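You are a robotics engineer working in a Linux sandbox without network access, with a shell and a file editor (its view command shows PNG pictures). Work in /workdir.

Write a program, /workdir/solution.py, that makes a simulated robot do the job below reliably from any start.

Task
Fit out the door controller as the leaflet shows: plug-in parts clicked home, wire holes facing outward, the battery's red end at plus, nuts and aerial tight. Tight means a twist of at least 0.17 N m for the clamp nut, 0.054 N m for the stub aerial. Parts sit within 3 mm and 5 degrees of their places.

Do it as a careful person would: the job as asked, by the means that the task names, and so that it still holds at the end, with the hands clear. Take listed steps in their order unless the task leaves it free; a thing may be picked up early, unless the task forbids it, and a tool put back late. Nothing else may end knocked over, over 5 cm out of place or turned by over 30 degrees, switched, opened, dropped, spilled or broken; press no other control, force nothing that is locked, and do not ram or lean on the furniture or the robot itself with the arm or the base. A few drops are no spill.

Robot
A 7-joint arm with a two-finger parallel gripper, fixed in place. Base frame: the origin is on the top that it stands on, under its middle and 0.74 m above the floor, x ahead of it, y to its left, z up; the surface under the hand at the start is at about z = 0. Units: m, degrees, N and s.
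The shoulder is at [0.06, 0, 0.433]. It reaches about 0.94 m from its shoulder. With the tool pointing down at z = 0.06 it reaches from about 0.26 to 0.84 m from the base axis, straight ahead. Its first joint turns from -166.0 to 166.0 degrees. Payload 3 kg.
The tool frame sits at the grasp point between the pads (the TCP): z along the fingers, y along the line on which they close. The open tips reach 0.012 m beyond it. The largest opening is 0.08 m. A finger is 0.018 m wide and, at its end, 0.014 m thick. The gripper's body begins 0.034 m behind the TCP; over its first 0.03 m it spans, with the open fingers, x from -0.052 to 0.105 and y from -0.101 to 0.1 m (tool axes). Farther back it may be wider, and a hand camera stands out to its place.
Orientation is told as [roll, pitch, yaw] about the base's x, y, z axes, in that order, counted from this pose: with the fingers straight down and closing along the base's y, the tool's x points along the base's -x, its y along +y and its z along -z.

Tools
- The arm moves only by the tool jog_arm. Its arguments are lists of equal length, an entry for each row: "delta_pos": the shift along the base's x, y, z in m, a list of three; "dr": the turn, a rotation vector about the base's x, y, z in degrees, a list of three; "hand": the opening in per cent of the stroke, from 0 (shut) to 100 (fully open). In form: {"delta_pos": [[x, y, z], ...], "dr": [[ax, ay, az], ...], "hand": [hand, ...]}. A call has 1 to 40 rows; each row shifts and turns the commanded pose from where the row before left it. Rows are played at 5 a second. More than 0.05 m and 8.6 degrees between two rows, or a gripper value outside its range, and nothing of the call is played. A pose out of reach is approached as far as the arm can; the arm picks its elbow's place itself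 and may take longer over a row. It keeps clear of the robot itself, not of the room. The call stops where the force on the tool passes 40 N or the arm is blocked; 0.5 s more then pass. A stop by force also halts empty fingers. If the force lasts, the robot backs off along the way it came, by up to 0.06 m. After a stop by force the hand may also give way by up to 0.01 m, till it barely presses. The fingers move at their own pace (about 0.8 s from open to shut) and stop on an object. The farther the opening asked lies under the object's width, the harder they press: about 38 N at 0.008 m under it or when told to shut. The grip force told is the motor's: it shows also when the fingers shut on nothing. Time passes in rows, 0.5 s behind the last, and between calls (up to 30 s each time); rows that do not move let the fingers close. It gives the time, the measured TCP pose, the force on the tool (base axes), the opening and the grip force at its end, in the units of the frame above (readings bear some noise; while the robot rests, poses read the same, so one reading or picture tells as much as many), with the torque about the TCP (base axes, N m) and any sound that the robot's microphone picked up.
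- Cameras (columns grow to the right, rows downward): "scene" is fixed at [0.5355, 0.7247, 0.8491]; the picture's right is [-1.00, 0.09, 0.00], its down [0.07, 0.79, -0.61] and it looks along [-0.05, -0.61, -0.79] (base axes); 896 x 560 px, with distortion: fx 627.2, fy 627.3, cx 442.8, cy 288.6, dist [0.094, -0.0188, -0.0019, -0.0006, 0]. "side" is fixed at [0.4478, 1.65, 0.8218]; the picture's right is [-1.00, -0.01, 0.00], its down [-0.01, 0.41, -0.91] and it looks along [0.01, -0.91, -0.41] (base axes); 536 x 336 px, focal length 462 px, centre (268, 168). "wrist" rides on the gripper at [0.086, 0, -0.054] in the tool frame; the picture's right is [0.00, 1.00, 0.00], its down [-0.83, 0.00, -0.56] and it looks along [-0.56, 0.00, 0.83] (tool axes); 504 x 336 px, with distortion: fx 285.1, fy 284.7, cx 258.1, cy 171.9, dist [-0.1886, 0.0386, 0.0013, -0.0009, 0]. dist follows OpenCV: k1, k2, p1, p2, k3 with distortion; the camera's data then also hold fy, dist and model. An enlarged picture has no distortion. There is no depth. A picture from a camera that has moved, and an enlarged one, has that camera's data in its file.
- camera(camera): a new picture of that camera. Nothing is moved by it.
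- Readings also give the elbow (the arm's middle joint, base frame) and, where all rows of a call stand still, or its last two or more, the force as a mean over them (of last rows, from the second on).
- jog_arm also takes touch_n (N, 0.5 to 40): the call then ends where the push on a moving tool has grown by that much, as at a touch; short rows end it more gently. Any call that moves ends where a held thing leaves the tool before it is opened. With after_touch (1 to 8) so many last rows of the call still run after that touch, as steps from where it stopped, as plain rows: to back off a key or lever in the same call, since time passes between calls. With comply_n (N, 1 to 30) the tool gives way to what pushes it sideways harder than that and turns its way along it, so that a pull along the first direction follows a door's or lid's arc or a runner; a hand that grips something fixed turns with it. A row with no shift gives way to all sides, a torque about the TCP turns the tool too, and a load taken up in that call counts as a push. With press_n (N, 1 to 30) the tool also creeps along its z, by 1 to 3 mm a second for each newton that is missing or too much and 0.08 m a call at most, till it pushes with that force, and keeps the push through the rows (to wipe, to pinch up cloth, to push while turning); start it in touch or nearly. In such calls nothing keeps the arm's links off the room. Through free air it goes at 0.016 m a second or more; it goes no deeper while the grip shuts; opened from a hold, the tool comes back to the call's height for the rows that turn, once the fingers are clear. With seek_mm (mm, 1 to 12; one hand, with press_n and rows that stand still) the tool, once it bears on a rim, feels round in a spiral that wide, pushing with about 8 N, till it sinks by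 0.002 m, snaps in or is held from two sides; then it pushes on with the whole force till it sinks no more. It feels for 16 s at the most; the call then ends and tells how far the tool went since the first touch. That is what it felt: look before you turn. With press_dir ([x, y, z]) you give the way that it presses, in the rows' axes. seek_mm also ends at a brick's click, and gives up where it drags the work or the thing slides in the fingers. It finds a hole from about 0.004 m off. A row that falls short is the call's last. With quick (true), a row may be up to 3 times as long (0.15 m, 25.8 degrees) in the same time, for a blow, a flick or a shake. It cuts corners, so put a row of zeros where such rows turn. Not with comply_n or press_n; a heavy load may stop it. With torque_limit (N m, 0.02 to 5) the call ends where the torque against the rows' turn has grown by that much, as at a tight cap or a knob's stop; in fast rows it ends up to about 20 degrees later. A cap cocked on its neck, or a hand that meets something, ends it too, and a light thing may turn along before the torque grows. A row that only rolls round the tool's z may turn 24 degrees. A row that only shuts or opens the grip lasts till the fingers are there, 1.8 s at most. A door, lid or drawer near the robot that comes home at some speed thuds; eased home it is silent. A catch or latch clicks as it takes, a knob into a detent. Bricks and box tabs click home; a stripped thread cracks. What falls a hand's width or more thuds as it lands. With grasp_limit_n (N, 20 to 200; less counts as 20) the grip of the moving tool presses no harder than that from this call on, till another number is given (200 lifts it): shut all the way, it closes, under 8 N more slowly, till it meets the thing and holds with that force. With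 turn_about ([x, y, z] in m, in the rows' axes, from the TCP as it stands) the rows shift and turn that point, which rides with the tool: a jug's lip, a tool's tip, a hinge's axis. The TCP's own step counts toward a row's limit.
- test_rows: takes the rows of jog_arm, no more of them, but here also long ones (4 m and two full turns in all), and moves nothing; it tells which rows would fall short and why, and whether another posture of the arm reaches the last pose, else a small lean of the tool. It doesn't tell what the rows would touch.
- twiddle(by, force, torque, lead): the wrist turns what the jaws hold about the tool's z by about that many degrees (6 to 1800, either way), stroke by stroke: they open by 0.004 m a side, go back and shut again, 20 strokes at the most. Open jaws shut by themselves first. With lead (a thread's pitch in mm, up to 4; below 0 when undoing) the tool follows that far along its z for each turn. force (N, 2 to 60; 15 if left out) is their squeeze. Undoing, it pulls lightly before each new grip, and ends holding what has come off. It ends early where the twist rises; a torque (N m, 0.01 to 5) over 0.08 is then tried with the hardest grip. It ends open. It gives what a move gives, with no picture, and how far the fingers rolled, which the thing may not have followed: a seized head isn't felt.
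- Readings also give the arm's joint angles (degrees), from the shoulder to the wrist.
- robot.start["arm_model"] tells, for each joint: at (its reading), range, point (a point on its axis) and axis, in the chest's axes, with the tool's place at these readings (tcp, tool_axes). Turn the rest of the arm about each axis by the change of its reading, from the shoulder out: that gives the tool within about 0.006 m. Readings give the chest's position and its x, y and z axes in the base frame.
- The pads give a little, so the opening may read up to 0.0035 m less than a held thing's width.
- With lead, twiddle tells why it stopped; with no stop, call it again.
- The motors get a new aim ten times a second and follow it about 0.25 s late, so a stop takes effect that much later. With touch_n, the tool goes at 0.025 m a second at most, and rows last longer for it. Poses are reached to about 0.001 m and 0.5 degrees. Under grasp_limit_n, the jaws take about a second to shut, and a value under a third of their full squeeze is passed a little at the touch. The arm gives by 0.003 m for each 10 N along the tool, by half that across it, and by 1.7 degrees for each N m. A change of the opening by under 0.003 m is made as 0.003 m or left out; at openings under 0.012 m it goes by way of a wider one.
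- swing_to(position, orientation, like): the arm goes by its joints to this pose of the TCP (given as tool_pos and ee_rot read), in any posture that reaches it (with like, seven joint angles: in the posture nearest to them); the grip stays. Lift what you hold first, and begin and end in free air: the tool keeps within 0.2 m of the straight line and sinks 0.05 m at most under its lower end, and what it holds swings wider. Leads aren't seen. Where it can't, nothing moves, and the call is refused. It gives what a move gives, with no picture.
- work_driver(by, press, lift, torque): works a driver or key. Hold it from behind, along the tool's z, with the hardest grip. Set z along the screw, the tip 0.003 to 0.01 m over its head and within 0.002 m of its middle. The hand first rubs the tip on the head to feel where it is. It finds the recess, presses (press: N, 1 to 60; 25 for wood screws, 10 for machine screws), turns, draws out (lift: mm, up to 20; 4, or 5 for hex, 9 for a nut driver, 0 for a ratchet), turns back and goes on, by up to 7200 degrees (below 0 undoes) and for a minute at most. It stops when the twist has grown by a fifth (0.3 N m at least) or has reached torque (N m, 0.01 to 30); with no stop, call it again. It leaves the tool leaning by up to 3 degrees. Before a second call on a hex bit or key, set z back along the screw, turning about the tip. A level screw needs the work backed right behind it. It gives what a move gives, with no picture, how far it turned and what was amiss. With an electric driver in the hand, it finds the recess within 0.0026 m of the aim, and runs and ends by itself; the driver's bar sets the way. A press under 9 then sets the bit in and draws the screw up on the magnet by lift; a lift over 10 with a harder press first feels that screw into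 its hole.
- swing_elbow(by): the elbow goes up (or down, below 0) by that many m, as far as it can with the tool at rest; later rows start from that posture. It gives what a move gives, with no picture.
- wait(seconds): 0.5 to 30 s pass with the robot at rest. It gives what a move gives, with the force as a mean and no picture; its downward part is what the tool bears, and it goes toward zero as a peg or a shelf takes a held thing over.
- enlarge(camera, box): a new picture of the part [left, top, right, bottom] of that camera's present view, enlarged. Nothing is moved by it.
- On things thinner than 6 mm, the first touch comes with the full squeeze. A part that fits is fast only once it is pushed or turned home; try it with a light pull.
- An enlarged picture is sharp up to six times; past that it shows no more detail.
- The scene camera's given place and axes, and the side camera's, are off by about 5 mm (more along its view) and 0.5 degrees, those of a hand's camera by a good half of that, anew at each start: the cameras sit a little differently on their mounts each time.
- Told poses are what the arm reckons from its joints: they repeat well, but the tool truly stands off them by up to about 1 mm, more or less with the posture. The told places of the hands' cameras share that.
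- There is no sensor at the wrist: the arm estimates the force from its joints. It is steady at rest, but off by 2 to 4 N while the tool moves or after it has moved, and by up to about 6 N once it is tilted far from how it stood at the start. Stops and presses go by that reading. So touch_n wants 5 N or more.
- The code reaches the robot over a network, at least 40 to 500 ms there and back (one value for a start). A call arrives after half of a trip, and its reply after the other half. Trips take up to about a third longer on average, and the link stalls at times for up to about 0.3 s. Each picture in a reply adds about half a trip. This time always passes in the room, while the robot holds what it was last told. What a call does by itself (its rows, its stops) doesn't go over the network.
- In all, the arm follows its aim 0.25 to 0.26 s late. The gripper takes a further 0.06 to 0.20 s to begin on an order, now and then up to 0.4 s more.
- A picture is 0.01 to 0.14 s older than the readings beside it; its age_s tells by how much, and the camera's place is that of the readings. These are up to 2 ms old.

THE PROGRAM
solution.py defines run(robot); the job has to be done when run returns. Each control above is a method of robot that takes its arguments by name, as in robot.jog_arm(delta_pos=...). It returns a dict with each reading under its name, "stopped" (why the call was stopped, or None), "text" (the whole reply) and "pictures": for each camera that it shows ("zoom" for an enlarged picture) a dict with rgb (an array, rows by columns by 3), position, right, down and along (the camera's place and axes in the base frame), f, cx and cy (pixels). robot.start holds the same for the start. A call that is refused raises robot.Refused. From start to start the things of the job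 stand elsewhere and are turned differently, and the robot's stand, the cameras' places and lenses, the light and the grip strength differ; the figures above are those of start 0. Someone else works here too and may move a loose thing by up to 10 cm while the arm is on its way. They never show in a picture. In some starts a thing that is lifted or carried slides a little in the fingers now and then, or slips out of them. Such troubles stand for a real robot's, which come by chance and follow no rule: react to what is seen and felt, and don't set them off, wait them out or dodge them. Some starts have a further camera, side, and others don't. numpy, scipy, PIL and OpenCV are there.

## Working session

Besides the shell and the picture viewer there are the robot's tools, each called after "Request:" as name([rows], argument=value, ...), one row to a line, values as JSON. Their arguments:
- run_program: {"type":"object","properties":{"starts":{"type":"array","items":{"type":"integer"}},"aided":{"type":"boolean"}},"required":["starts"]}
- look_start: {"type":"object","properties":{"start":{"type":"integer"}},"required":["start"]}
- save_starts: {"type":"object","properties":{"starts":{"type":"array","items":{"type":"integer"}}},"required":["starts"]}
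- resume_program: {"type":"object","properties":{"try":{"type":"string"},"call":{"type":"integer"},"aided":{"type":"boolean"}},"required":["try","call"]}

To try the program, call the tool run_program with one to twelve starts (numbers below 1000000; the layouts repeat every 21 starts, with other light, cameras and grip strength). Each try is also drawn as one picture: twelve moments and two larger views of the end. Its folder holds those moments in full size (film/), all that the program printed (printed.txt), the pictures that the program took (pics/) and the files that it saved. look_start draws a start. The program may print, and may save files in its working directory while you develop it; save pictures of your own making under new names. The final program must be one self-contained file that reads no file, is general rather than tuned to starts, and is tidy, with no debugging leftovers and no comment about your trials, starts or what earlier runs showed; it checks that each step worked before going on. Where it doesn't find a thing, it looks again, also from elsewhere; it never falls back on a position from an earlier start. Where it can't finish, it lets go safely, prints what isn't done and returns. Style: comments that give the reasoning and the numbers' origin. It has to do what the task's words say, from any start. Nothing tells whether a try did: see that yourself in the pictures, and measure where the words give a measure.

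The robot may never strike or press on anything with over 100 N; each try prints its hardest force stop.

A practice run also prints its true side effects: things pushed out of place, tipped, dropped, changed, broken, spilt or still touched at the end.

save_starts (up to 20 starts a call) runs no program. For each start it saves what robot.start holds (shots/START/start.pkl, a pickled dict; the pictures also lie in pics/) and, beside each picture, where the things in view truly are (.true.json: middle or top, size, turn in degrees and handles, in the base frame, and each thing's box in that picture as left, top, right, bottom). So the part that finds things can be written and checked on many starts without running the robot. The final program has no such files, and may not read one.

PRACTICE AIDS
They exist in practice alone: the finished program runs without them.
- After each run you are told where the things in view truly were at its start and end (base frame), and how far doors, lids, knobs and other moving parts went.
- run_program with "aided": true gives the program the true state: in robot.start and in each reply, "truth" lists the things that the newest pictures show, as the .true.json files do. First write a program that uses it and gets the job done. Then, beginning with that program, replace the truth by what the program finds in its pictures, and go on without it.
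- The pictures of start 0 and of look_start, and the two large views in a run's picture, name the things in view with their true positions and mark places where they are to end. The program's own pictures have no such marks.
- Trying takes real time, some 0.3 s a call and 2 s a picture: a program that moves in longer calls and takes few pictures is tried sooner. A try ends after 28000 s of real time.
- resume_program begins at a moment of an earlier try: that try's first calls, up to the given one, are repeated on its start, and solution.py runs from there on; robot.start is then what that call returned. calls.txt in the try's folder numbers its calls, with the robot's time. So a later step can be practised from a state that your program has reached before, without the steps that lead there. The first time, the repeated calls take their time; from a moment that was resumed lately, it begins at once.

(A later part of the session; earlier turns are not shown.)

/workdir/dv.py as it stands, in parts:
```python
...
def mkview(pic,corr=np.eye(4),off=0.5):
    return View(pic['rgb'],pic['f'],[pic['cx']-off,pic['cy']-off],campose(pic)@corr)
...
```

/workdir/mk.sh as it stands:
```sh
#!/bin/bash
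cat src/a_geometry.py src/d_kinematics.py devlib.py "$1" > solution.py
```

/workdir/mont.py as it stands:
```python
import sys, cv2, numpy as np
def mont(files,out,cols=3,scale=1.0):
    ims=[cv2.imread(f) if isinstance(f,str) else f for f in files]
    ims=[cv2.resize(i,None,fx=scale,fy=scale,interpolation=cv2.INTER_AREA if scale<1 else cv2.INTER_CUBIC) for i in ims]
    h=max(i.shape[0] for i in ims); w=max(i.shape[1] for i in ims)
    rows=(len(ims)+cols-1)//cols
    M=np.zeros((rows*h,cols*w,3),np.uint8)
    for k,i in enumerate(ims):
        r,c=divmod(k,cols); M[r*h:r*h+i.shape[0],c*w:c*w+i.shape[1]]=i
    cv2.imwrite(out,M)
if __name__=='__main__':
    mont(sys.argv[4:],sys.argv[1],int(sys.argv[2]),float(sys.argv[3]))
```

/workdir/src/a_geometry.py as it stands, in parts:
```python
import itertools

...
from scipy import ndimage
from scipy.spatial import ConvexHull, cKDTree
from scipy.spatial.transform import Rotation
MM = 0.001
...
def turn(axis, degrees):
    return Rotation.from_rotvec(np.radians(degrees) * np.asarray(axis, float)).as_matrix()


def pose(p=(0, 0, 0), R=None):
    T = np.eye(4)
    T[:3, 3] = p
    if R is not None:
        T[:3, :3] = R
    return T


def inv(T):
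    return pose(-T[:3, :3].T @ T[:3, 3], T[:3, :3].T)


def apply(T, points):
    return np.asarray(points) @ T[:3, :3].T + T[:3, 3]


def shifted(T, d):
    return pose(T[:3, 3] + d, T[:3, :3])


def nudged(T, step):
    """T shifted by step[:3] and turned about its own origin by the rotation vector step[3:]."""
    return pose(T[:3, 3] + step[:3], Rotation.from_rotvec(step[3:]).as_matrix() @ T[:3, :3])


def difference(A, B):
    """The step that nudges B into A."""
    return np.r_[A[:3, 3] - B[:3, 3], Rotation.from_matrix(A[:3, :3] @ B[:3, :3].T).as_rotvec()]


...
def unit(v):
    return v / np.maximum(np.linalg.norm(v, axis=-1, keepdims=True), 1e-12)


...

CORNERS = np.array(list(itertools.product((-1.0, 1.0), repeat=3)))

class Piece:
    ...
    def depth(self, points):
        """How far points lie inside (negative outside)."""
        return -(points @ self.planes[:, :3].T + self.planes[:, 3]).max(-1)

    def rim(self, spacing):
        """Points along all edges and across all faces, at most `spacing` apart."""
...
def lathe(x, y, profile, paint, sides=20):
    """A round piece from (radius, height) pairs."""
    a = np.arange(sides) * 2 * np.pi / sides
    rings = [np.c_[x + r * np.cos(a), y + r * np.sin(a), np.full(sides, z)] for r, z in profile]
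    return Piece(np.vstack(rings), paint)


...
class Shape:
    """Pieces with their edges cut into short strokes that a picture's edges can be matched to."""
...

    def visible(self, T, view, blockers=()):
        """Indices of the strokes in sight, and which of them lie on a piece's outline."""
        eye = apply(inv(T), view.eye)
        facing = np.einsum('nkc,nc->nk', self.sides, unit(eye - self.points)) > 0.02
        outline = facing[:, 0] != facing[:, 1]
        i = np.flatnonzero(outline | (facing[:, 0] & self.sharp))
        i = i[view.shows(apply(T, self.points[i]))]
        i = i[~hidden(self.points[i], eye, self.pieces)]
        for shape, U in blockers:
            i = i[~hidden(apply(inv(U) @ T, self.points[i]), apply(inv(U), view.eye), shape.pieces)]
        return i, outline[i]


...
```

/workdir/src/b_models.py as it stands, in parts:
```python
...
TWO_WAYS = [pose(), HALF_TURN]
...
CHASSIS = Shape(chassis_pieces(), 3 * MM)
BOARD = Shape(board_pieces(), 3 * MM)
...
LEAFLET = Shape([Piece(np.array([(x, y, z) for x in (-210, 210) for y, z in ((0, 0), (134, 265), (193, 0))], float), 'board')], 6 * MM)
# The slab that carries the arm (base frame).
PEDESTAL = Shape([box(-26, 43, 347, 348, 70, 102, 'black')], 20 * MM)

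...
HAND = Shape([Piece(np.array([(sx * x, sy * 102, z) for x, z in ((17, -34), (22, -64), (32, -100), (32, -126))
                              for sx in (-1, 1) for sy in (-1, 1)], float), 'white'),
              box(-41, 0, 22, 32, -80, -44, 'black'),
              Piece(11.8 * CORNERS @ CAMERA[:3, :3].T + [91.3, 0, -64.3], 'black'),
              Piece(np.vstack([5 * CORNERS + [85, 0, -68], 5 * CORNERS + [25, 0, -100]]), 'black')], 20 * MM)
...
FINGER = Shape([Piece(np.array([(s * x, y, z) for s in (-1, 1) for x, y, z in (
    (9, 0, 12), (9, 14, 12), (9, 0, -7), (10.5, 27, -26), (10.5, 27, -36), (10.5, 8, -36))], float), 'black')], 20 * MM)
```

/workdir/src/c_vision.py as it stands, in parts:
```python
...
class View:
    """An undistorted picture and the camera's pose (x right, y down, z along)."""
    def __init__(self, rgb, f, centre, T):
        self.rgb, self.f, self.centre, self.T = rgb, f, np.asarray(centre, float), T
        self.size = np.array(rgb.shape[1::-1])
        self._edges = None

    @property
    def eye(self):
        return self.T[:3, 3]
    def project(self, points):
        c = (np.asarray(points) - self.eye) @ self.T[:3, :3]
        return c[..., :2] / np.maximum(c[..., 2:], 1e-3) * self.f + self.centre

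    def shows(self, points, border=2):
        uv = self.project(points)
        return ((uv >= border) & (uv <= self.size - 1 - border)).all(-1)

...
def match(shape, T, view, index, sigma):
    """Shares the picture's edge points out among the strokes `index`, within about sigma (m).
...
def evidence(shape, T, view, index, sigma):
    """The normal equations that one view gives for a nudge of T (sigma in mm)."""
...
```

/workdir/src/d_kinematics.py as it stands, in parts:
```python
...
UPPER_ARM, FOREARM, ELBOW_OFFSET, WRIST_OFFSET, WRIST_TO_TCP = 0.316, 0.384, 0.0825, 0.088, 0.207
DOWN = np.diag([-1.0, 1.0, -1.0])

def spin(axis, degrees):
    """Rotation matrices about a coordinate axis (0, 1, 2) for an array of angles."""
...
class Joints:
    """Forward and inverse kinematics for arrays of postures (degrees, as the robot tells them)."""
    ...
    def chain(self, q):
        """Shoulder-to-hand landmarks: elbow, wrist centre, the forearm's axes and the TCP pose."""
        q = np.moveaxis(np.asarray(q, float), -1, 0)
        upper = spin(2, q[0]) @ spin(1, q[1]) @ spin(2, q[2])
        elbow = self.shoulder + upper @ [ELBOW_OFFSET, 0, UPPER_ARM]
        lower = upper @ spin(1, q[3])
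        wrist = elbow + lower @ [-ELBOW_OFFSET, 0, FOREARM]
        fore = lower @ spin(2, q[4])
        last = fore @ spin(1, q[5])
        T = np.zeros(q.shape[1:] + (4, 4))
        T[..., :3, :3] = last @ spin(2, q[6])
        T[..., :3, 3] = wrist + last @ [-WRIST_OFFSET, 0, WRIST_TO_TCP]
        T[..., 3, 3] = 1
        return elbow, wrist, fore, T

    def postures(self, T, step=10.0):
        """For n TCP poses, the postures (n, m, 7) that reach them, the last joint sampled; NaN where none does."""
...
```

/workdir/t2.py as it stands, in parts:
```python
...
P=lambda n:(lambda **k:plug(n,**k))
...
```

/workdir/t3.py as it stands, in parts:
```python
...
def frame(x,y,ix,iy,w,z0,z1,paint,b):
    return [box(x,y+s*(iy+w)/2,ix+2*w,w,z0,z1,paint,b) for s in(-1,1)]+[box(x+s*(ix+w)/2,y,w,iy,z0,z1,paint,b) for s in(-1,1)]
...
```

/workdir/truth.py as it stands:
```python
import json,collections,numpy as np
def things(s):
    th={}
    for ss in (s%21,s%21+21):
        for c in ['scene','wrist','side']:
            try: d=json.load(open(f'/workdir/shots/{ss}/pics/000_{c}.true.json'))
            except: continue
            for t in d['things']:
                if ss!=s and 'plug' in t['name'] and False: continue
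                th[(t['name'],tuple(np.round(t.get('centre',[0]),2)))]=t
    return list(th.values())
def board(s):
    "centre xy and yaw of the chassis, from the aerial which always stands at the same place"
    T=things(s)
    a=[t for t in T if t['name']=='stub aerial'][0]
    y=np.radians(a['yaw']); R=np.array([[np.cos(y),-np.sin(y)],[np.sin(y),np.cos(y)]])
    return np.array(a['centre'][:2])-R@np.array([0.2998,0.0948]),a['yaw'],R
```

```bash
cd /workdir && python3 - <<'E'
s=open('src/d_kinematics.py').read()
s=s.replace('''        """Shoulder-to-hand landmarks: elbow, wrist centre, the forearm's axes and the TCP pose."""''','''        """The TCP pose, and the centres of balls that cover the arm from the elbow (first five) to the flange."""''')
s=s.replace('''        return elbow, wrist, fore, T
''','''        balls = [elbow + lower @ d for d in ([0, 0.05, 0], [0, -0.05, 0], [-ELBOW_OFFSET, 0, 0.09], [-ELBOW_OFFSET, 0, 0.17])]
        balls += [wrist + fore @ d for d in ([0, 0.05, -0.11], [0, 0.07, 0], [0, 0, 0])]
        balls += [T[..., :3, 3] - d * T[..., :3, 2] for d in (0.235, 0.17)]
        return T, np.stack(balls, -2)

    def self_gap(self, q, T, balls):
        """How far wrist and hand stay from the robot's own column and shoulder, and the hand from the forearm."""
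        hand = place(T, HAND_OUTLINE)
        points = np.concatenate([hand, balls[..., 4:, :]], -2) - self.shoulder
        radius = np.r_[np.zeros(len(HAND_OUTLINE)), np.full(balls.shape[-2] - 4, BALL)]
        # The column is 0.06 m in radius and widens to its foot; the shoulder sticks out 0.13 m to both sides.
        column = np.linalg.norm(points - Z * points[..., 2:].clip(-0.4, 0), axis=-1) - np.interp(points[..., 2], [-0.31, -0.18], [0.085, 0.062])
        axis = spin(2, q[..., 0])[..., None, :, 1]
        centre = axis * (points * axis).sum(-1, keepdims=True).clip(-0.07, 0.07) + Z * points[..., 2:].clip(-0.04, 0)
        shoulder = np.linalg.norm(points - centre, axis=-1) - BALL
        forearm = np.linalg.norm(hand[..., None, :] - balls[..., None, 2:6, :], axis=-1) - BALL
        return np.minimum((np.minimum(column, shoulder) - radius).min(-1), forearm.min((-1, -2)))

    def strain(self, q):
        """A cost that is low for natural postures, and high near a joint's end or a stretched elbow (27 degrees)."""
        spare = np.minimum(q - np.maximum(self.low, [-999, -999, -999, 27, -999, -999, -999]), self.high - q)
        return (np.maximum(1 - spare / 18, 0) ** 2).sum(-1) + 0.12 * (q[..., 2] / 90) ** 2 + 0.04 * (q[..., 4] / 90) ** 2
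''')
s=s.replace("DOWN = np.diag","BALL = 0.06\nDOWN = np.diag")
open('src/d_kinematics.py','w').write(s)
s=open('src/a_geometry.py').read()
s=s.replace('''def shifted(T, d):
    return pose(T[:3, 3] + d, T[:3, :3])
''','''def place(T, points):
    """The same points under each of an array of poses."""
    return points @ np.swapaxes(T[..., :3, :3], -1, -2) + T[..., None, :3, 3]


def shifted(T, d):
    T = T.copy()
    T[..., :3, 3] += d
    return T
''')
open('src/a_geometry.py','w').write(s)
s=open('src/b_models.py').read()
s+='''HAND_SKIN = np.vstack([piece.rim(spacing * MM) for piece, spacing in zip(HAND.pieces, (14, 9, 9, 9))])
HAND_OUTLINE = np.vstack([HAND.pieces[0].rim(0.09), HAND.pieces[1].corners[::2], HAND.pieces[2].corners])
FINGER_SKIN = FINGER.pieces[0].rim(4 * MM)


def fingers(opening, points):
    """Points of one finger, set on both fingers at this opening."""
    points = points + Y * opening / 2
    return np.vstack([points, points * [1, -1, 1]])
'''
s=s.replace('''# The slab that carries the arm (base frame).
PEDESTAL = Shape([box(-26, 43, 347, 348, 70, 102, 'black')], 20 * MM)''','''# The slab that carries the arm, and the post on it (base frame).
PEDESTAL = Shape([box(-26, 43, 347, 348, 70, 102, 'black'), lathe(-145, 160, [(45, 102), (45, 1200)], 'black', 8)], 20 * MM)''')
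open('src/b_models.py','w').write(s)
E
cat > src/e_room.py <<'E'


# ---------------------------------------------------------------- what is in the hand's way

class Room:
    """The height of everything on the table, on a 1 mm grid round `centre`.

    A height map has no overhangs, so wherever the hand is free it can also rise straight up.
    """

    CELLS, UNIT = 1400, 0.1 * MM

    def __init__(self, joints, centre, things=(), heights=None):
        self.joints, self.centre = joints, np.asarray(centre)[:2]
        self.origin = self.centre - self.CELLS * MM / 2
        self.heights = np.zeros((self.CELLS, self.CELLS), np.int16) if heights is None else heights.copy()
        self.spread = {0: self.heights}
        for shape, T in things:
            for piece in shape.pieces:
                self.stamp(piece, T)

    def with_things(self, things):
        return Room(self.joints, self.centre, things, self.heights)

    def stamp(self, piece, T):
        corners = (apply(T, piece.corners)[:, :2] - self.origin) / MM
        (i0, j0), (i1, j1) = np.clip([np.floor(corners.min(0)), np.ceil(corners.max(0))], 0, self.CELLS).astype(int)
        x, y = self.origin[0] + (np.arange(i0, i1)[:, None] + 0.5) * MM, self.origin[1] + (np.arange(j0, j1) + 0.5) * MM
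        top, bottom = np.full((i1 - i0, j1 - j0), 2.0), np.full((i1 - i0, j1 - j0), -2.0)
        for a, b, c, d in piece.planes @ inv(T):
            level = -(a * x + b * y + d) / (c if abs(c) > 1e-6 else 1e-6)
            top, bottom = (np.minimum(top, level), bottom) if c > -1e-6 else (top, np.maximum(bottom, level))
        patch = self.heights[i0:i1, j0:j1]
        patch[:] = np.maximum(patch, np.where(top >= bottom, top / self.UNIT, 0))

    def height(self, points, margin=0):
        """The greatest height within `margin` mm of each point."""
        if margin not in self.spread:
            size = 2 * margin + 1
            disc = cv2.getStructuringElement(cv2.MORPH_ELLIPSE if margin < 9 else cv2.MORPH_RECT, (size, size))
            self.spread[margin] = cv2.dilate(self.heights, disc)
        cell = ((points[..., :2] - self.origin) / MM).astype(np.int32).clip(0, self.CELLS - 1)
        return self.spread[margin][cell[..., 0], cell[..., 1]] * self.UNIT

    def gap(self, T, points, margin):
        """For each pose, how far the points carried by it stay above everything within `margin` mm of them."""
        gaps = [(p[..., 2] - self.height(p, margin)).min(-1) for p in (place(T[i:i + 200], points) for i in range(0, len(T), 200))]
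        return np.concatenate(gaps) if gaps else np.zeros(0)

    def arm_gap(self, q):
        """How far the arm stays from the room and from itself."""
        if 'balls' not in self.spread:
            coarse = self.heights.reshape(self.CELLS // 10, 10, -1, 10).max((1, 3)) * self.UNIT
            distance = np.maximum(np.hypot(*np.mgrid[-8:9, -8:9]) * 0.01 - 0.02, 0)
            cap = np.sqrt(np.maximum(BALL ** 2 - distance ** 2, 0))
            self.spread['balls'] = ndimage.grey_dilation(coarse, footprint=distance <= BALL, structure=cap, mode='nearest')
        T, balls = self.joints.chain(q)
        cell = ((balls[..., :2] - self.origin) / 0.01).astype(int).clip(0, self.CELLS // 10 - 1)
        above = (balls[..., 2] - self.spread['balls'][cell[..., 0], cell[..., 1]]).min(-1)
        return np.minimum(above, self.joints.self_gap(q, T, balls))

    def reach(self, T, near=None, step=10.0):
        """The best posture for each TCP pose and its cost (infinite if none is free); `near` favours short moves."""
        q = self.joints.postures(T, step)
        cost = np.nan_to_num(self.joints.strain(q), nan=np.inf)
        if near is not None:
            way = np.abs(q - near)
            cost = cost + np.nan_to_num(way.max(-1) / 250 + way.sum(-1) / 1500)
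        # Only the cheapest dozen of each pose are worth the test for collisions.
        order = np.argsort(cost, 1)[:, :12]
        q, cost = np.take_along_axis(q, order[..., None], 1), np.take_along_axis(cost, order, 1)
        real = np.isfinite(cost)
        gap = self.arm_gap(q[real])
        cost[real] += np.where(gap > 0.008, 0.5 * np.maximum(1 - gap / 0.035, 0), np.inf)
        best = cost.argmin(1)
        return q[np.arange(len(T)), best], cost[np.arange(len(T)), best]

    def way_is_free(self, q0, q1, load):
        """Whether hand, load (points in the tool's frame) and arm stay clear while the joints run evenly from q0 to q1."""
        share = np.linspace(0, 1, int(np.abs(q1 - q0).max() / 1.5) + 3)[:, None]
        q = q0 + share * (q1 - q0)
        T = self.joints.chain(q)[0]
        p = T[:, :3, 3]
        # swing_to takes this direct way only while the tool stays near the straight line and does not sink.
        off_line = np.linalg.norm(p - p[0] - share * (p[-1] - p[0]), axis=1).max()
        if off_line > 0.16 or p[:, 2].min() < min(p[0, 2], p[-1, 2]) - 0.035:
            return False
        # The ends may be as tight as they are; away from them the way has to be wide.
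        from_end = np.minimum(np.abs(q - q0).max(1), np.abs(q - q1).max(1))
        points = np.vstack([HAND_SKIN, load])
        tight, wide = T[from_end <= 4], T[from_end > 4]
        return ((self.gap(tight, points, 4) > 0.003).all() and (self.gap(wide, points, 15) > 0.02).all()
                and (self.arm_gap(q) > np.minimum(0.001 * from_end, 0.01)).all())

    def route(self, q0, q1, load):
        """The postures to swing through from q0 to q1: straight if that is free, else up, over and down."""
        nodes = [q0, q1]
        ends = self.joints.chain(np.array(nodes))[0]
        for rise in (0.05, 0.13, 0.25):
            for q, T in zip((q0, q1), ends):
                found, cost = self.reach(shifted(T, rise * Z)[None], q, 4.0)
                nodes += [found[0]] if np.isfinite(cost[0]) else []
        # Easy postures with the hand 0.4 m over the table, 0.42 m out, join whatever else cannot be joined.
        bearings = np.degrees(np.arctan2(*(ends[:, 1::-1, 3] - self.joints.shoulder[1::-1]).T))
        nodes += [np.array([bearing, -15, 0, 140, 0, 55, roll]) for bearing, roll in
                  zip(np.linspace(*bearings, 3), np.linspace(q0[6], q1[6], 3))]
        nodes += [(q0 + nodes[-3]) / 2, (q1 + nodes[-1]) / 2]
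        nodes = np.array(nodes)
        seconds = 1 + np.abs(nodes[:, None] - nodes).max(-1) / 40
        free = {}
        while True:
            time, before = dijkstra(seconds, indices=0, return_predecessors=True)
            if not np.isfinite(time[1]):
                return None
            way = [1]
            while way[0] != 0:
                way.insert(0, before[way[0]])
            for a, b in zip(way, way[1:]):
                if (a, b) not in free:
                    free[a, b] = self.way_is_free(nodes[a], nodes[b], load)
                if not free[a, b]:
                    seconds[a, b] = np.inf
                    break
            else:
                return nodes[way[1:]]

    def in_sight(self, eyes, point, clear=0.03):
        """Which of the eyes have a free line to the point, not counting its last `clear` m."""
        length = np.linalg.norm(eyes - point, axis=1)[:, None]
        line = point + unit(eyes - point)[:, None] * (clear + np.linspace(0, 1, 40) ** 1.5 * (length - clear))[..., None]
        past_robot = np.linalg.norm(line[..., :2] - self.joints.shoulder[:2], axis=-1) > 0.09
        return ((line[..., 2] > self.height(line, 4)) & past_robot).all(1)
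E
sed -i 's/^from scipy.spatial import ConvexHull/from scipy.sparse.csgraph import dijkstra\nfrom scipy.spatial import ConvexHull/' src/a_geometry.py
cat > src/f_arm.py <<'E'


# ---------------------------------------------------------------- moving and taking pictures

class Trouble(Exception):
    """A step did not go as planned."""


STROKE = 0.08


class Arm:
    """The robot's controls in terms of poses, with the latest readings."""

    def __init__(self, robot):
        self.robot, self.joints = robot, Joints(robot.start)
        self.read(robot.start)
        self.asked = self.opening
        lens = robot.start['pictures']['wrist']
        self.lens = np.array([[lens['f'], 0, lens['cx']], [0, lens.get('fy', lens['f']), lens['cy']], [0, 0, 1]])
        self.distortion, self.frame = np.array(lens.get('dist', np.zeros(5)), float), np.array(lens['rgb'].shape[1::-1])
        self.mount = inv(self.T) @ self.told_camera(lens)
        self.correction = pose()
        self.load = np.zeros((0, 3))

    @staticmethod
    def told_camera(picture):
        U, _, V = np.linalg.svd(np.array([picture['right'], picture['down'], picture['along']]).T)
        return pose(picture['position'], U @ V)

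    def read(self, reply):
        self.reply = reply
        self.T = pose(reply['tool_pos'], Rotation.from_euler('xyz', reply['ee_rot'], degrees=True).as_matrix() @ DOWN)
        self.q, self.opening, self.force = np.array(reply['joint angles']), reply['opening'], np.array(reply['ft_force'])
        return reply

    def rows(self, steps, **options):
        """Plays rows of (shift, turn in radians) at the opening last asked for."""
        steps = np.asarray(steps, float)
        hand = float(np.clip(100 * self.asked / STROKE, 0, 100))
        return self.read(self.robot.jog_arm(delta_pos=steps[:, :3].tolist(), dr=np.degrees(steps[:, 3:]).tolist(),
                                            hand=[hand] * len(steps), **options))

    def slide(self, T, speed=0.1, **options):
        """A straight move. Gives why it stopped early, or None."""
        step = difference(T, self.T)
        # Five rows a second, and at most 6 degrees in a row.
        count = int(np.clip(np.ceil(max(np.linalg.norm(step[:3]) * 5 / speed, np.degrees(np.linalg.norm(step[3:])) / 6)), 1, 40))
        return self.rows([step / count] * count, **options)['stopped']

    def jaws(self, opening, **options):
        self.asked = opening
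        self.rows([np.zeros(6)], **options)

    def travel(self, room, T, q):
        """Through free air to the TCP pose T, in the posture q."""
        load = np.vstack([fingers(self.opening, FINGER_SKIN[::3]), self.load])
        way = room.route(self.q, q, load)
        if way is None:
            raise Trouble('no free way for the arm')
        for k, posture in enumerate(way):
            goal = T if k == len(way) - 1 else self.joints.chain(posture)[0]
            angles = Rotation.from_matrix(goal[:3, :3] @ DOWN).as_euler('xyz', degrees=True)
            try:
                self.read(self.robot.swing_to(position=goal[:3, 3].tolist(), orientation=angles.tolist(), like=posture.tolist()))
            except self.robot.Refused as refusal:
                raise Trouble(f'the arm refused a swing: {refusal}') from None
            if self.reply['stopped']:
                raise Trouble(f'stopped on the way: {self.reply["stopped"]}')

    def pixel(self, point):
        """Where a point lies in the wrist camera's raw picture, and its distance along the view."""
        c = apply(inv(self.T @ self.mount @ self.correction), point)
        if c[2] < 0.02 or np.hypot(c[0], c[1]) > 1.3 * c[2]:
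            return np.full(2, -1.0), c[2]
        return cv2.projectPoints(c[None], np.zeros(3), np.zeros(3), self.lens, self.distortion)[0].ravel(), c[2]

    def photo(self, point=None, radius=None):
        """An enlarged, undistorted picture from the wrist: of all it sees, or of a ball round a point."""
        corner, size = np.zeros(2), self.frame
        if point is not None:
            centre, distance = self.pixel(point)
            # Past six times an enlargement shows no more.
            size = self.frame * np.clip(2 * radius * self.lens[1, 1] / max(distance, 0.02) / self.frame[1], 1 / 6, 1)
            corner = np.clip(centre - size / 2, 0, self.frame - size)
        box = np.r_[corner, corner + size].round().astype(int).tolist()
        picture = self.robot.enlarge(camera='wrist', box=box)['pictures']['zoom']
        # The robot counts pixels from the picture's corner, this program from the first pixel's middle.
        view = View(picture['rgb'], picture['f'], [picture['cx'] - 0.5, picture['cy'] - 0.5], self.told_camera(picture))
        view.told, view.T = view.T, view.T @ self.correction
        view.blockers = [(FINGER, self.T @ side @ pose(Y * self.opening / 2)) for side in TWO_WAYS]
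        return view

    def look_at(self, room, point, distance, earlier=(), apart_by=35.0, steepest=45.0, rolls=()):
        """Brings the wrist camera to face a point, from a direction at least `apart_by` degrees from the `earlier` ones.

        rolls are earlier directions of the picture's right, which the new one has to differ from.
        """
        rays = [Z] + [turn(Z, a) @ turn(Y, tilt) @ Z for tilt in (20, 33, 45) if tilt <= steepest for a in range(0, 360, 30)]
        rays = np.array([r for r in rays if all(r @ unit(e) < np.cos(np.radians(apart_by)) for e in earlier)]).reshape(-1, 3)
        cameras = []
        for far in distance * np.array([1.0, 1.25, 1.6]):
            for ray in rays[room.in_sight(point + far * rays, point)]:
                right = unit(np.cross(Y, ray))
                facing = np.c_[right, np.cross(-ray, right), -ray]
                cameras += [pose(point + far * ray, facing @ spin(2, roll)) for roll in range(0, 360, 30)]
        cameras = np.array([c for c in cameras if all(c[:3, 0] @ r < 0.55 for r in rolls)]).reshape(-1, 4, 4)
        T = cameras @ inv(self.mount)
        free = (room.gap(T, np.vstack([HAND_OUTLINE, fingers(STROKE, FINGER.corners), self.load]), 15) > 0.04) & (T[:, 2, 2] < -0.4)
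        T, cameras = T[free], cameras[free]
        q, cost = room.reach(T, self.q, 15.0)
        cost += 1.2 * (np.linalg.norm(cameras[:, :3, 3] - point, axis=1) / distance - 1)
        for k in np.argsort(cost)[:6]:
            if np.isfinite(cost[k]):
                try:
                    return self.travel(room, T[k], q[k])
                except Trouble:
                    if self.reply['stopped']:
                        raise
        raise Trouble('no place to look from')
E
python3 - <<'E'
s=open('/workdir/src/c_vision.py').read()
s=s.replace("        self._edges = None\n\n    @property\n    def eye","        self.told, self.blockers, self._edges = T, [], None\n\n    @property\n    def eye")
open('/workdir/src/c_vision.py','w').write(s)
s=open('/workdir/src/a_geometry.py').read()
s=s.replace("        for shape, U in blockers:\n","        for shape, U in (*blockers, *view.blockers):\n")
open('/workdir/src/a_geometry.py','w').write(s)
E
cat > t9.py <<'E'
from dv import *
s=pickle.load(open('shots/0/start.pkl','rb'))
J=Joints(s);B=pose([.449,.046,0],turn(Z,-135))
t0=time.time();room=Room(J,B[:3,3],[(BOARD,B),(CHASSIS,B),(PEDESTAL,pose()),(LEAFLET,B@pose([0,.19,0]))]);print(time.time()-t0)
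print(len(HAND_OUTLINE),len(HAND_SKIN),len(FINGER_SKIN))
T=np.array([pose([.7,.3,.08],DOWN),pose([.25,-.2,.08],turn(Z,120)@DOWN),pose([.2,.16,.02],DOWN),pose([.22,0,.02],DOWN),pose([.26,0,.06],DOWN)])
t0=time.time();q,c=room.reach(T);print(q.round(),c,time.time()-t0)
t0=time.time();print(room.route(q[0],q[1],np.zeros((0,3))).round(),time.time()-t0)
print(J.chain([0,-15,0,140,0,55,0])[0])
E
python3 t9.py
```

```text
0.07799243927001953
27 684 367
[[  25.   58.   -0.   83.    0.   39.   25.]
 [ -35.   29.    3.  150.  123.   -2.   85.]
 [  19.   42.   12.  151. -146.   14. -185.]
 [  49.   45.  -19.  159.  148.   26. -115.]
 [  30.   32.  -12.  157.  145.   11. -125.]] [7.02623091e-07 7.50405633e-02 1.07783732e-01            inf
 4.83397046e-01] 0.016634464263916016
[[-11. -15.   0. 140.   0.  55.  55.]
 [-41.   7.   2. 145.  62.  27.  85.]
 [-35.  29.   3. 150. 123.  -2.  85.]] 0.06798100471496582
[[-1.00000000e+00  0.00000000e+00  2.65242995e-16  5.07876503e-01]
 [ 0.00000000e+00  1.00000000e+00  0.00000000e+00 -1.00000000e-04]
 [-2.57880830e-16  0.00000000e+00 -1.00000000e+00  4.00011824e-01]
 [ 0.00000000e+00  0.00000000e+00  0.00000000e+00  1.00000000e+00]]
```

```bash
cd /workdir && python3 - <<'E'
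s=open('src/a_geometry.py').read()
s=s.replace('''    def visible(self, T, view, blockers=()):''','''    @functools.cached_property
    def skin(self):
        """About 500 evenly spread points of the outer surface: places, normals, paints and the area of each."""
        rng = np.random.default_rng(0)
        triangles, normals = np.vstack([p.triangles for p in self.pieces]), np.vstack([p.normals for p in self.pieces])
        owner = np.concatenate([np.full(len(p.normals), k) for k, p in enumerate(self.pieces)])
        area = np.linalg.norm(np.cross(triangles[:, 1] - triangles[:, 0], triangles[:, 2] - triangles[:, 0]), axis=1) / 2
        i = np.searchsorted(np.cumsum(area), (np.arange(700) + 0.5) / 700 * area.sum())
        points = np.einsum('nk,nkc->nc', rng.dirichlet([1, 1, 1], len(i)), triangles[i])
        outer = np.all([p.depth(points + 0.02 * MM * normals[i]) < 0 for p in self.pieces], 0)
        paints = np.array([PAINTS.index(p.paint) for p in self.pieces])[owner[i]]
        return points[outer], normals[i][outer], paints[outer], area.sum() / 700

    def visible(self, T, view, blockers=()):''').replace("import itertools","import functools\nimport itertools")
open('src/a_geometry.py','w').write(s)
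E
cat > t9.py <<'E'
from dv import *
S=[(U,View(r,f,c,T),n) for U,r,f,c,T,n in pickle.load(open('v/sets.pkl','rb'))]
def col(v,P):
    ok=v.shows(P,4);uv=v.project(P[ok]).round().astype(int);return v.rgb[uv[:,1],uv[:,0]]
pts={'board':[(-230,40,8),(-300,50,8),(-170,-20,8),(0,110,8),(180,60,8)],'mat':[(-300,-130,0),(0,-130,0),(-410,50,0),(100,-130,0)],'pcb':[(-110,25,19.6),(-70,25,19.6),(-100,-35,19.6),(0,20,19.6),(-20,-35,19.6)],'plate':[(60,40,12),(125,-40,12),(125,40,12),(90,0,12)],'dark':[(-345,107.7,13.3),(-270,107.7,13.3),(-345,-61.7,13.3)],'black':[(66.3,20,26),(113.7,-20,26),(-114,-20,26.2)],'red':[(80,64,12.3)]}
for part in (S[:len(S)//2],S[len(S)//2:]):
  for n,p in pts.items():
    c=np.vstack([col(v,apply(U,np.array(p)*MM)) for U,v,k in part if k in('chassis','nests')]);print(n,len(c),np.percentile(c,[10,50,90],axis=0).round().astype(int).tolist())
E
python3 t9.py; sed -n 1,40p t2.py | head -30
```

```text
board 27 [[158, 154, 137], [176, 172, 154], [194, 192, 171]]
mat 8 [[83, 109, 86], [92, 122, 96], [94, 123, 98]]
pcb 59 [[37, 68, 26], [63, 102, 65], [196, 189, 140]]
plate 33 [[88, 90, 82], [144, 147, 136], [184, 187, 175]]
dark 8 [[59, 60, 59], [68, 68, 66], [78, 79, 77]]
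black 31 [[32, 32, 29], [48, 50, 43], [79, 79, 74]]
red 7 [[56, 38, 35], [145, 57, 53], [176, 77, 72]]
board 28 [[194, 179, 158], [222, 206, 181], [244, 232, 207]]
mat 7 [[111, 110, 21], [127, 160, 120], [170, 173, 138]]
pcb 61 [[58, 104, 60], [112, 153, 95], [248, 240, 180]]
plate 37 [[48, 44, 40], [183, 178, 159], [251, 250, 233]]
dark 9 [[47, 44, 38], [95, 92, 87], [106, 103, 100]]
black 31 [[45, 41, 37], [73, 68, 60], [107, 101, 94]]
red 8 [[167, 63, 57], [221, 83, 76], [238, 103, 94]]
from t1 import *
import json
L=pickle.load(open('runs/005_start7/log.pkl','rb'))
T0=json.load(open('shots/7/pics/000_scene.true.json'))['things']
P=lambda n:(lambda **k:plug(n,**k))
mk={'orange terminal plug':(P(2),dict(defaults(plug),W=15)),'blue terminal plug':(P(3),dict(defaults(plug),W=22.5)),'green terminal plug':(P(4),dict(defaults(plug),W=30)),'grey terminal plug':(P(5),dict(defaults(plug),W=37.5)),'lock relay':(relay,defaults(relay)),'red plug-in fuse':(fuse,defaults(fuse)),'purple plug-in fuse':(fuse,defaults(fuse)),'radio module':(radio,defaults(radio)),
'clamp nut':(nut,defaults(nut)),'stub aerial':(aerial,defaults(aerial)),'battery clamp':(clamp,defaults(clamp)),'standby battery':(battery,defaults(battery)),'speech card':(card,defaults(card))}
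G=Rotation.create_group('O').as_matrix()
corr=pickle.load(open('v/corr7.pkl','rb'));items=[]
for k in range(0,60,4):
    n=L[k]['name']
    V=[mkview(l['pic']) for l in L[k:k+4]]
    for v in V: v.T0=v.T;v.T=v.T0@corr
    t=min([t for t in T0 if t['name']==n],key=lambda t:np.linalg.norm(V[0].project(t['centre'])-V[0].size/2))
    sh=mk[n][0](**mk[n][1]);best=[]
    for g in G:
        if abs(g[2,2]-np.cos(np.radians(t['tilt'])))>0.5: continue
        R=turn(Z,t['yaw'])@g; T=pose(t['centre']-R@sh.middle,R)
        T,_=refine(sh,T,V,[2,1.5,1.2,1,0.7,0.5,0.4,.3])
        best.append((sum(explained(sh,T,v,0.3) for v in V)+(60*(T[2,1]>0.5) if 'terminal' in n else 0),T))
    best.sort(key=lambda b:-b[0]);T=best[0][1]
    items.append([sh,T,V,{'lock relay':(0.0185 if t['foot_top_z'][0]>0 else 0.0105),'red plug-in fuse':0.011,'purple plug-in fuse':0.003,'battery clamp':0.013}.get(n),n,t])
use=[it for it in items if any(k in it[4] for k in('relay','plug','battery clamp'))]
corr=joint(use,corr,[1,1,.7,.7,.5,.5,.5,.3,.3,.3,.3,.2,.2]);print((difference(corr,np.eye(4))*[1e3,1e3,1e3,57,57,57]).round(2))
out=[]
for it in items:
    for v in it[2]: v.T=v.T0@corr
    if not any(it is u for u in use):
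        t=it[5];R=turn(Z,t['yaw']);T=pose([*t['centre'][:2],t['foot_top_z'][0]],R)
        it[1]=refine(it[0],T,it[2],[2,1.5,1,1,.7,.5],prior=(T,np.diag([0,0,1e10,1e8,1e8,1e5]) if 'card' not in it[4] else np.diag([0,0,1e10,0,1e8,1e5])))[0]
```

```bash
cd /workdir && python3 - <<'E'
s=open('src/a_geometry.py').read()
s=s.replace('''CORNERS = np.array(''','''# Each paint's red, green and blue as the camera shows them from above, relative to the kit board's.
COLOURS = {'board': (1, 1, 1), 'mat': (0.55, 0.74, 0.64), 'pcb': (0.3, 0.55, 0.36), 'dark': (0.42, 0.43, 0.46),
           'black': (0.3, 0.3, 0.31), 'steel': (0.82, 0.85, 0.88), 'white': (1.05, 1.07, 1.12), 'grey': (0.65, 0.67, 0.72),
           'red': (0.9, 0.33, 0.35), 'purple': (0.6, 0.35, 0.8), 'blue': (0.3, 0.45, 0.9), 'navy': (0.25, 0.33, 0.6),
           'green': (0.35, 0.8, 0.5), 'orange': (1.05, 0.6, 0.3), 'yellow': (1.05, 0.9, 0.3), 'brass': (0.9, 0.75, 0.35)}
PAINTS = list(COLOURS)
CORNERS = np.array(''')
open('src/a_geometry.py','w').write(s)
s=open('src/f_arm.py').read()
a=s.index("    def photo(self");b=s.index("        picture = self.robot.enlarge")
s=s[:a]+'''    def photo(self, point, radius):
        """An enlarged picture of a ball round a point."""
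        centre, distance = self.pixel(point)
        # Past six times an enlargement shows no more.
        size = self.frame * np.clip(2 * radius * self.lens[1, 1] / max(distance, 0.02) / self.frame[1], 1 / 6, 1)
        return self.enlarge(np.clip(centre - size / 2, 0, self.frame - size), size)

    def quarters(self):
        """All that the wrist camera sees, in four pictures that overlap a little."""
        return [self.enlarge(0.46 * self.frame * corner, 0.54 * self.frame) for corner in itertools.product((0, 1), repeat=2)]

    def enlarge(self, corner, size):
        box = np.r_[corner, corner + size].round().astype(int).tolist()
'''+s[b:]
open('src/f_arm.py','w').write(s)
E
cat > src/g_board.py <<'E'


# ---------------------------------------------------------------- finding the board and truing the camera

def outline(view, points):
    """The filled outline of a convex body in a picture, ready for cv2 with four bits after the point."""
    return cv2.convexHull((view.project(points).clip(-3000, 3000) * 16).astype(np.int32))


def uncovered(view):
    """The pixels that the fingers leave free."""
    free = np.ones(view.rgb.shape[:2], np.uint8)
    for shape, T in view.blockers:
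        cv2.fillConvexPoly(free, outline(view, apply(T, shape.middle + 1.08 * (shape.corners - shape.middle))), 0, shift=4)
    return free


def sample(view, image, points):
    """The values of an image, laid over the view's picture, at a grid of points; zero outside it."""
    uv = view.project(points).astype(np.float32)
    return cv2.remap(image, uv[..., 0], uv[..., 1], cv2.INTER_LINEAR)


def tones(rgb):
    """Brightness and greenness, as logarithms so that light and colour cast only add a constant."""
    r, g, b = np.moveaxis(np.log(np.asarray(rgb, np.float32) + 0.03), -1, 0)
    return np.stack([(r + g + b) / 3, 3 * (g - (r + b) / 2)], -1)


def match_board(views, guess, cell, half_size, search, turns):
    """The board's pose whose plan, drawn from above, best matches the views. Gives it and the correlation."""
    half = (np.array(half_size) / cell).astype(int)
    plan = np.empty((*(8 * half[::-1]), 3), np.float32)
    plan[:] = COLOURS['mat']
    for piece in sorted(BOARD.pieces + CHASSIS.pieces, key=lambda p: p.high[2]):
        corners = cv2.convexHull(((piece.corners[:, :2] / cell + half) * 4 * 16 - 8).astype(np.int32))
        cv2.fillConvexPoly(plan, corners, COLOURS[piece.paint], shift=4)
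    plan = tones(cv2.resize(plan, tuple(2 * half), interpolation=cv2.INTER_AREA))
    n = int(search / cell) + half.max()
    grid = np.stack([*np.meshgrid(*[(np.arange(-n, n) + 0.5) * cell] * 2), np.full((2 * n, 2 * n), 0.016)], -1)
    grid, total, weight = apply(guess, grid), 0, 1e-9
    for view in views:
        steepness = unit(view.eye - grid)[..., 2:].astype(np.float32)
        share = steepness ** 8 * sample(view, uncovered(view), grid)[..., None]
        smooth = cv2.GaussianBlur(view.rgb, (0, 0), max(0.4 * cell * view.f / view.eye[2], 0.5))
        total, weight = total + share * sample(view, smooth, grid) / 255, weight + share
    top, found = tones(total / weight + 0.4 * (weight < 1e-8)), []
    for angle in turns:
        turned = cv2.warpAffine(top, cv2.getRotationMatrix2D((n - 0.5, n - 0.5), float(angle), 1), (2 * n, 2 * n), borderMode=cv2.BORDER_REPLICATE)
        _, score, _, corner = cv2.minMaxLoc(cv2.matchTemplate(turned, plan, cv2.TM_CCOEFF_NORMED))
        found.append((score, angle, *((corner + half - n) * cell)))
    score, angle, x, y = max(found)
    return guess @ pose(R=turn(Z, angle)) @ pose((x, y, 0)), score


def level(T):
    """The nearest pose with z straight up."""
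    return pose(T[:3, 3], turn(Z, np.degrees(np.arctan2(T[1, 0] - T[0, 1], T[0, 0] + T[1, 1]))))


def calibrate(T, views, correction):
    """Fits the chassis' pose and the wrist camera's true place on its mount together, from views with different rolls."""
    # The camera is told to be off by some 3 mm and 0.3 degrees; the chassis lies level.
    known = np.r_[np.full(3, 1 / 0.003), np.full(3, 1 / 0.006), 0, 0, 0, 1 / 0.002, 1 / 0.002, 0] ** 2
    # Each view's pose is good to about 0.4 mm and 0.06 degrees only, however well the picture fits.
    wobble = np.diag(np.repeat([0.0004, 0.001], 3) ** 2)
    for sigma in (4, 3, 2, 2, 1.4, 1, 1, 0.7, 0.5, 0.5, 0.4, 0.3, 0.3):
        A, b = np.diag(known), -known * np.r_[difference(correction, pose()), difference(T, level(T))]
        for view in views:
            view.T = view.told @ correction
            info, pull = evidence(CHASSIS, T, view, CHASSIS.visible(T, view)[0], sigma)
            # Moving the camera is, to the picture, moving the chassis the other way.
            G = np.hstack([-np.kron(np.eye(2), view.told[:3, :3]), np.eye(6)])
            G[:3, 3:6] = np.cross(T[:3, 3] - view.eye, view.told[:3, :3].T).T
            soften = np.linalg.inv(np.eye(6) + info @ wobble)
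            A, b = A + G.T @ soften @ info @ G, b + G.T @ soften @ pull
        step = np.linalg.solve(A + 1e-3 * np.eye(12), b)
        correction, T = nudged(correction, step[:6]), nudged(T, step[6:])
    for view in views:
        view.T = view.told @ correction
    return level(T), correction


def agreement(shape, T, view, sigma, blockers=()):
    """The length of the shape's edges in sight, and how much of it the picture shows within sigma (mm)."""
    index = shape.visible(T, view, blockers)[0]
    if len(index) < 4:
        return np.zeros(2)
    found, offset, _, length = match(shape, T, view, index, sigma * MM)
    return np.array([length.sum(), (np.minimum(found / 0.6, length) * np.exp(-0.5 * (offset / (1.5 * sigma * MM)) ** 2)).sum()])


def find_board(arm):
    """Looks round from high up, then closely at the chassis. Gives the board's pose and the wide views."""
    # The leaflet, 0.27 m high, is the tallest thing on the table; till it is found it may be anywhere.
    room = Room(arm.joints, (0.35, 0), [(PEDESTAL, pose())])
    room = room.with_things([(Shape([box(700, 0, 900, 1400, 0, 275, 'board')], 1.0), pose())])
    arm.asked = STROKE
    arm.slide(shifted(arm.T, Z * max(0.4 - arm.T[2, 3], 0)), 0.2)
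    wide = []
    for bearings, reach in (((0, -55, 55), 0.42), ((25, -25, -80, 80), 0.52)):
        for bearing in bearings:
            T = pose(arm.joints.shoulder * [1, 1, 0], turn(Z, bearing)) @ pose((reach, 0, 0.47), turn(Y, 20) @ DOWN)
            arm.travel(room, T, room.reach(T[None], arm.q)[0][0])
            wide.append(arm.enlarge(np.zeros(2), arm.frame))
        board, _ = match_board(wide, pose((0.35, 0, 0)), 6 * MM, (0.42, 0.18), 0.5, range(0, 360, 3))
        views = []
        try:
            for _ in range(6):
                middle = apply(board, [-0.02, 0, 0.02])
                arm.look_at(room, middle, 0.4, [v.eye - middle for v in views[-3:]], 24, rolls=[v.T[:3, 0] for v in views[-2:]])
                views.append(arm.photo(middle, 0.115))
                if len(views) == 1:
                    board, _ = match_board(views, board, 1.5 * MM, (0.15, 0.09), 0.04, np.arange(-5, 5.1, 0.5))
        except Trouble:
            if len(views) < 3:
                continue
        board, correction = calibrate(board, views, arm.correction)
        length, seen = sum(agreement(CHASSIS, board, view, 0.6) for view in views)
        print('chassis', seen / length)
        if seen > 0.3 * length:
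            arm.correction = correction
            for view in wide:
                view.T = view.told @ correction
            return board, wide + views
    raise Trouble('the chassis is not to be seen')
E
cat > mk.sh <<'E'
#!/bin/bash
cat src/*.py "$@" > solution.py
E
cat > e4.py <<'E'

import pickle,time
def pack(v): return dict(jpg=cv2.imencode('.png',v.rgb)[1],f=v.f,c=v.centre,T=v.T,told=v.told,bl=[b[1] for b in v.blockers])
def run(robot):
    out=open('out.txt','w'); t0=time.time()
    def P(*x): print(round(time.time()-t0),round(time.process_time(),1),arm.reply['time_s'],*x,file=out,flush=True)
    things={}
    def note(r):
        for t in r.get('truth') or []:
            if 'centre' in t: things[(t['name'],tuple(np.round(t['centre'],2)))]=t
    en=robot.enlarge
    class R:
        def __getattr__(s,k): return getattr(robot,k)
        def enlarge(s,**k):
            r=en(**k); note(r); return r
    arm=Arm(R()); note(robot.start)
    board,views=find_board(arm)
    P(board.round(4),(difference(arm.correction,pose())*[1e3,1e3,1e3,57,57,57]).round(2))
    log=dict(board=board,corr=arm.correction,first=[pack(v) for v in views],pads=[pack(arm.photo(apply(arm.T,[0,s*.044,0]),.02)) for s in(-1,1)],survey=[],close=[])
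    room=Room(arm.joints,board[:3,3],[(PEDESTAL,pose()),(Shape([box(0,290,540,250,0,275,'board'),box(0,0,1300,800,0,10,'board'),box(-440,290,300,300,0,120,'board'),box(440,290,300,300,0,120,'board')],1.0),board)])
    for x,y in ((-.36,.13),(-.36,-.11),(0,-.08),(.3,-.08),(.33,.15)):
        try: arm.look_at(room,apply(board,[x,y,0.01]),0.42,steepest=20)
        except Trouble as e:
            P('steep',x,y,e)
            try: arm.look_at(room,apply(board,[x,y,0.01]),0.42)
            except Trouble as e: P(x,y,e); continue
        log['survey']+=[pack(v) for v in arm.quarters()]; P('survey',x,y,arm.q)
    parts=[t for t in things.values() if any(k in t['name'] for k in 'plug relay card radio nut aerial battery'.split())]
    parts.sort(key=lambda t:apply(inv(board),t['centre'])[0]); seen=[[] for t in parts]
    for k,t in enumerate(parts):
        p=np.array(t['centre'])
        while len(seen[k])<3:
            try: arm.look_at(room,p,0.32,seen[k],33)
            except Trouble as e: P(t['name'],len(seen[k]),e); break
            n=len(seen[k]); eye=(arm.T@arm.mount)[:3,3]
            for j,u in enumerate(parts):
                c=np.array(u['centre']); uv,d=arm.pixel(c); r=unit(eye-c)
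                if j==k or (len(seen[j])<3 and (uv>[40,30]).all() and (uv<[464,225]).all() and d<0.5 and r[2]>0.64 and all(r@unit(e)<0.84 for e in seen[j]) and room.in_sight(eye[None],c)[0]):
                    seen[j].append(eye-c); log['close'].append((j,pack(arm.photo(c,0.065 if 'battery' in u['name'] else 0.042))))
            P('look',t['name'],[len(s) for s in seen],arm.q)
    log['parts']=parts; log['things']=list(things.values())
    pickle.dump(log,open('log.pkl','wb')); P('end')
E
./mk.sh e4.py; cat > t9.py <<'E'
from dv import *
from truth import board
# offline check of the plan matching with the scene pictures
for s in (0,1,2,5,9):
    st=pickle.load(open(f'shots/{s}/start.pkl','rb'));v=mkview(st['pictures']['scene']);t0=time.time()
    B,sc=match_board([v],pose((.35,0,0)),6*MM,(.42,.18),.5,range(0,360,3));print(B[:2,3].round(3),np.degrees(np.arctan2(B[1,0],B[0,0])).round(),round(sc,2),board(s)[:2],time.time()-t0)
E
python3 t9.py
```

```text
[0.439 0.055] -135.0 0.75 (array([0.44895689, 0.04602434]), -135.0) 1.2217869758605957
[ 0.448 -0.047] -45.0 0.72 (array([ 0.44897566, -0.04604311]), -45.0) 1.2461512088775635
[ 0.356 -0.276] 180.0 0.39 (array([ 0.3498, -0.2852]), 180.0) 1.2804045677185059
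[0.29  0.336] -90.0 0.68 (array([0.2852, 0.3498]), -90.0) 1.2967166900634766
[ 0.302 -0.048] -90.0 0.52 (array([ 0.2852, -0.0502]), -90.0) 1.299515962600708
```

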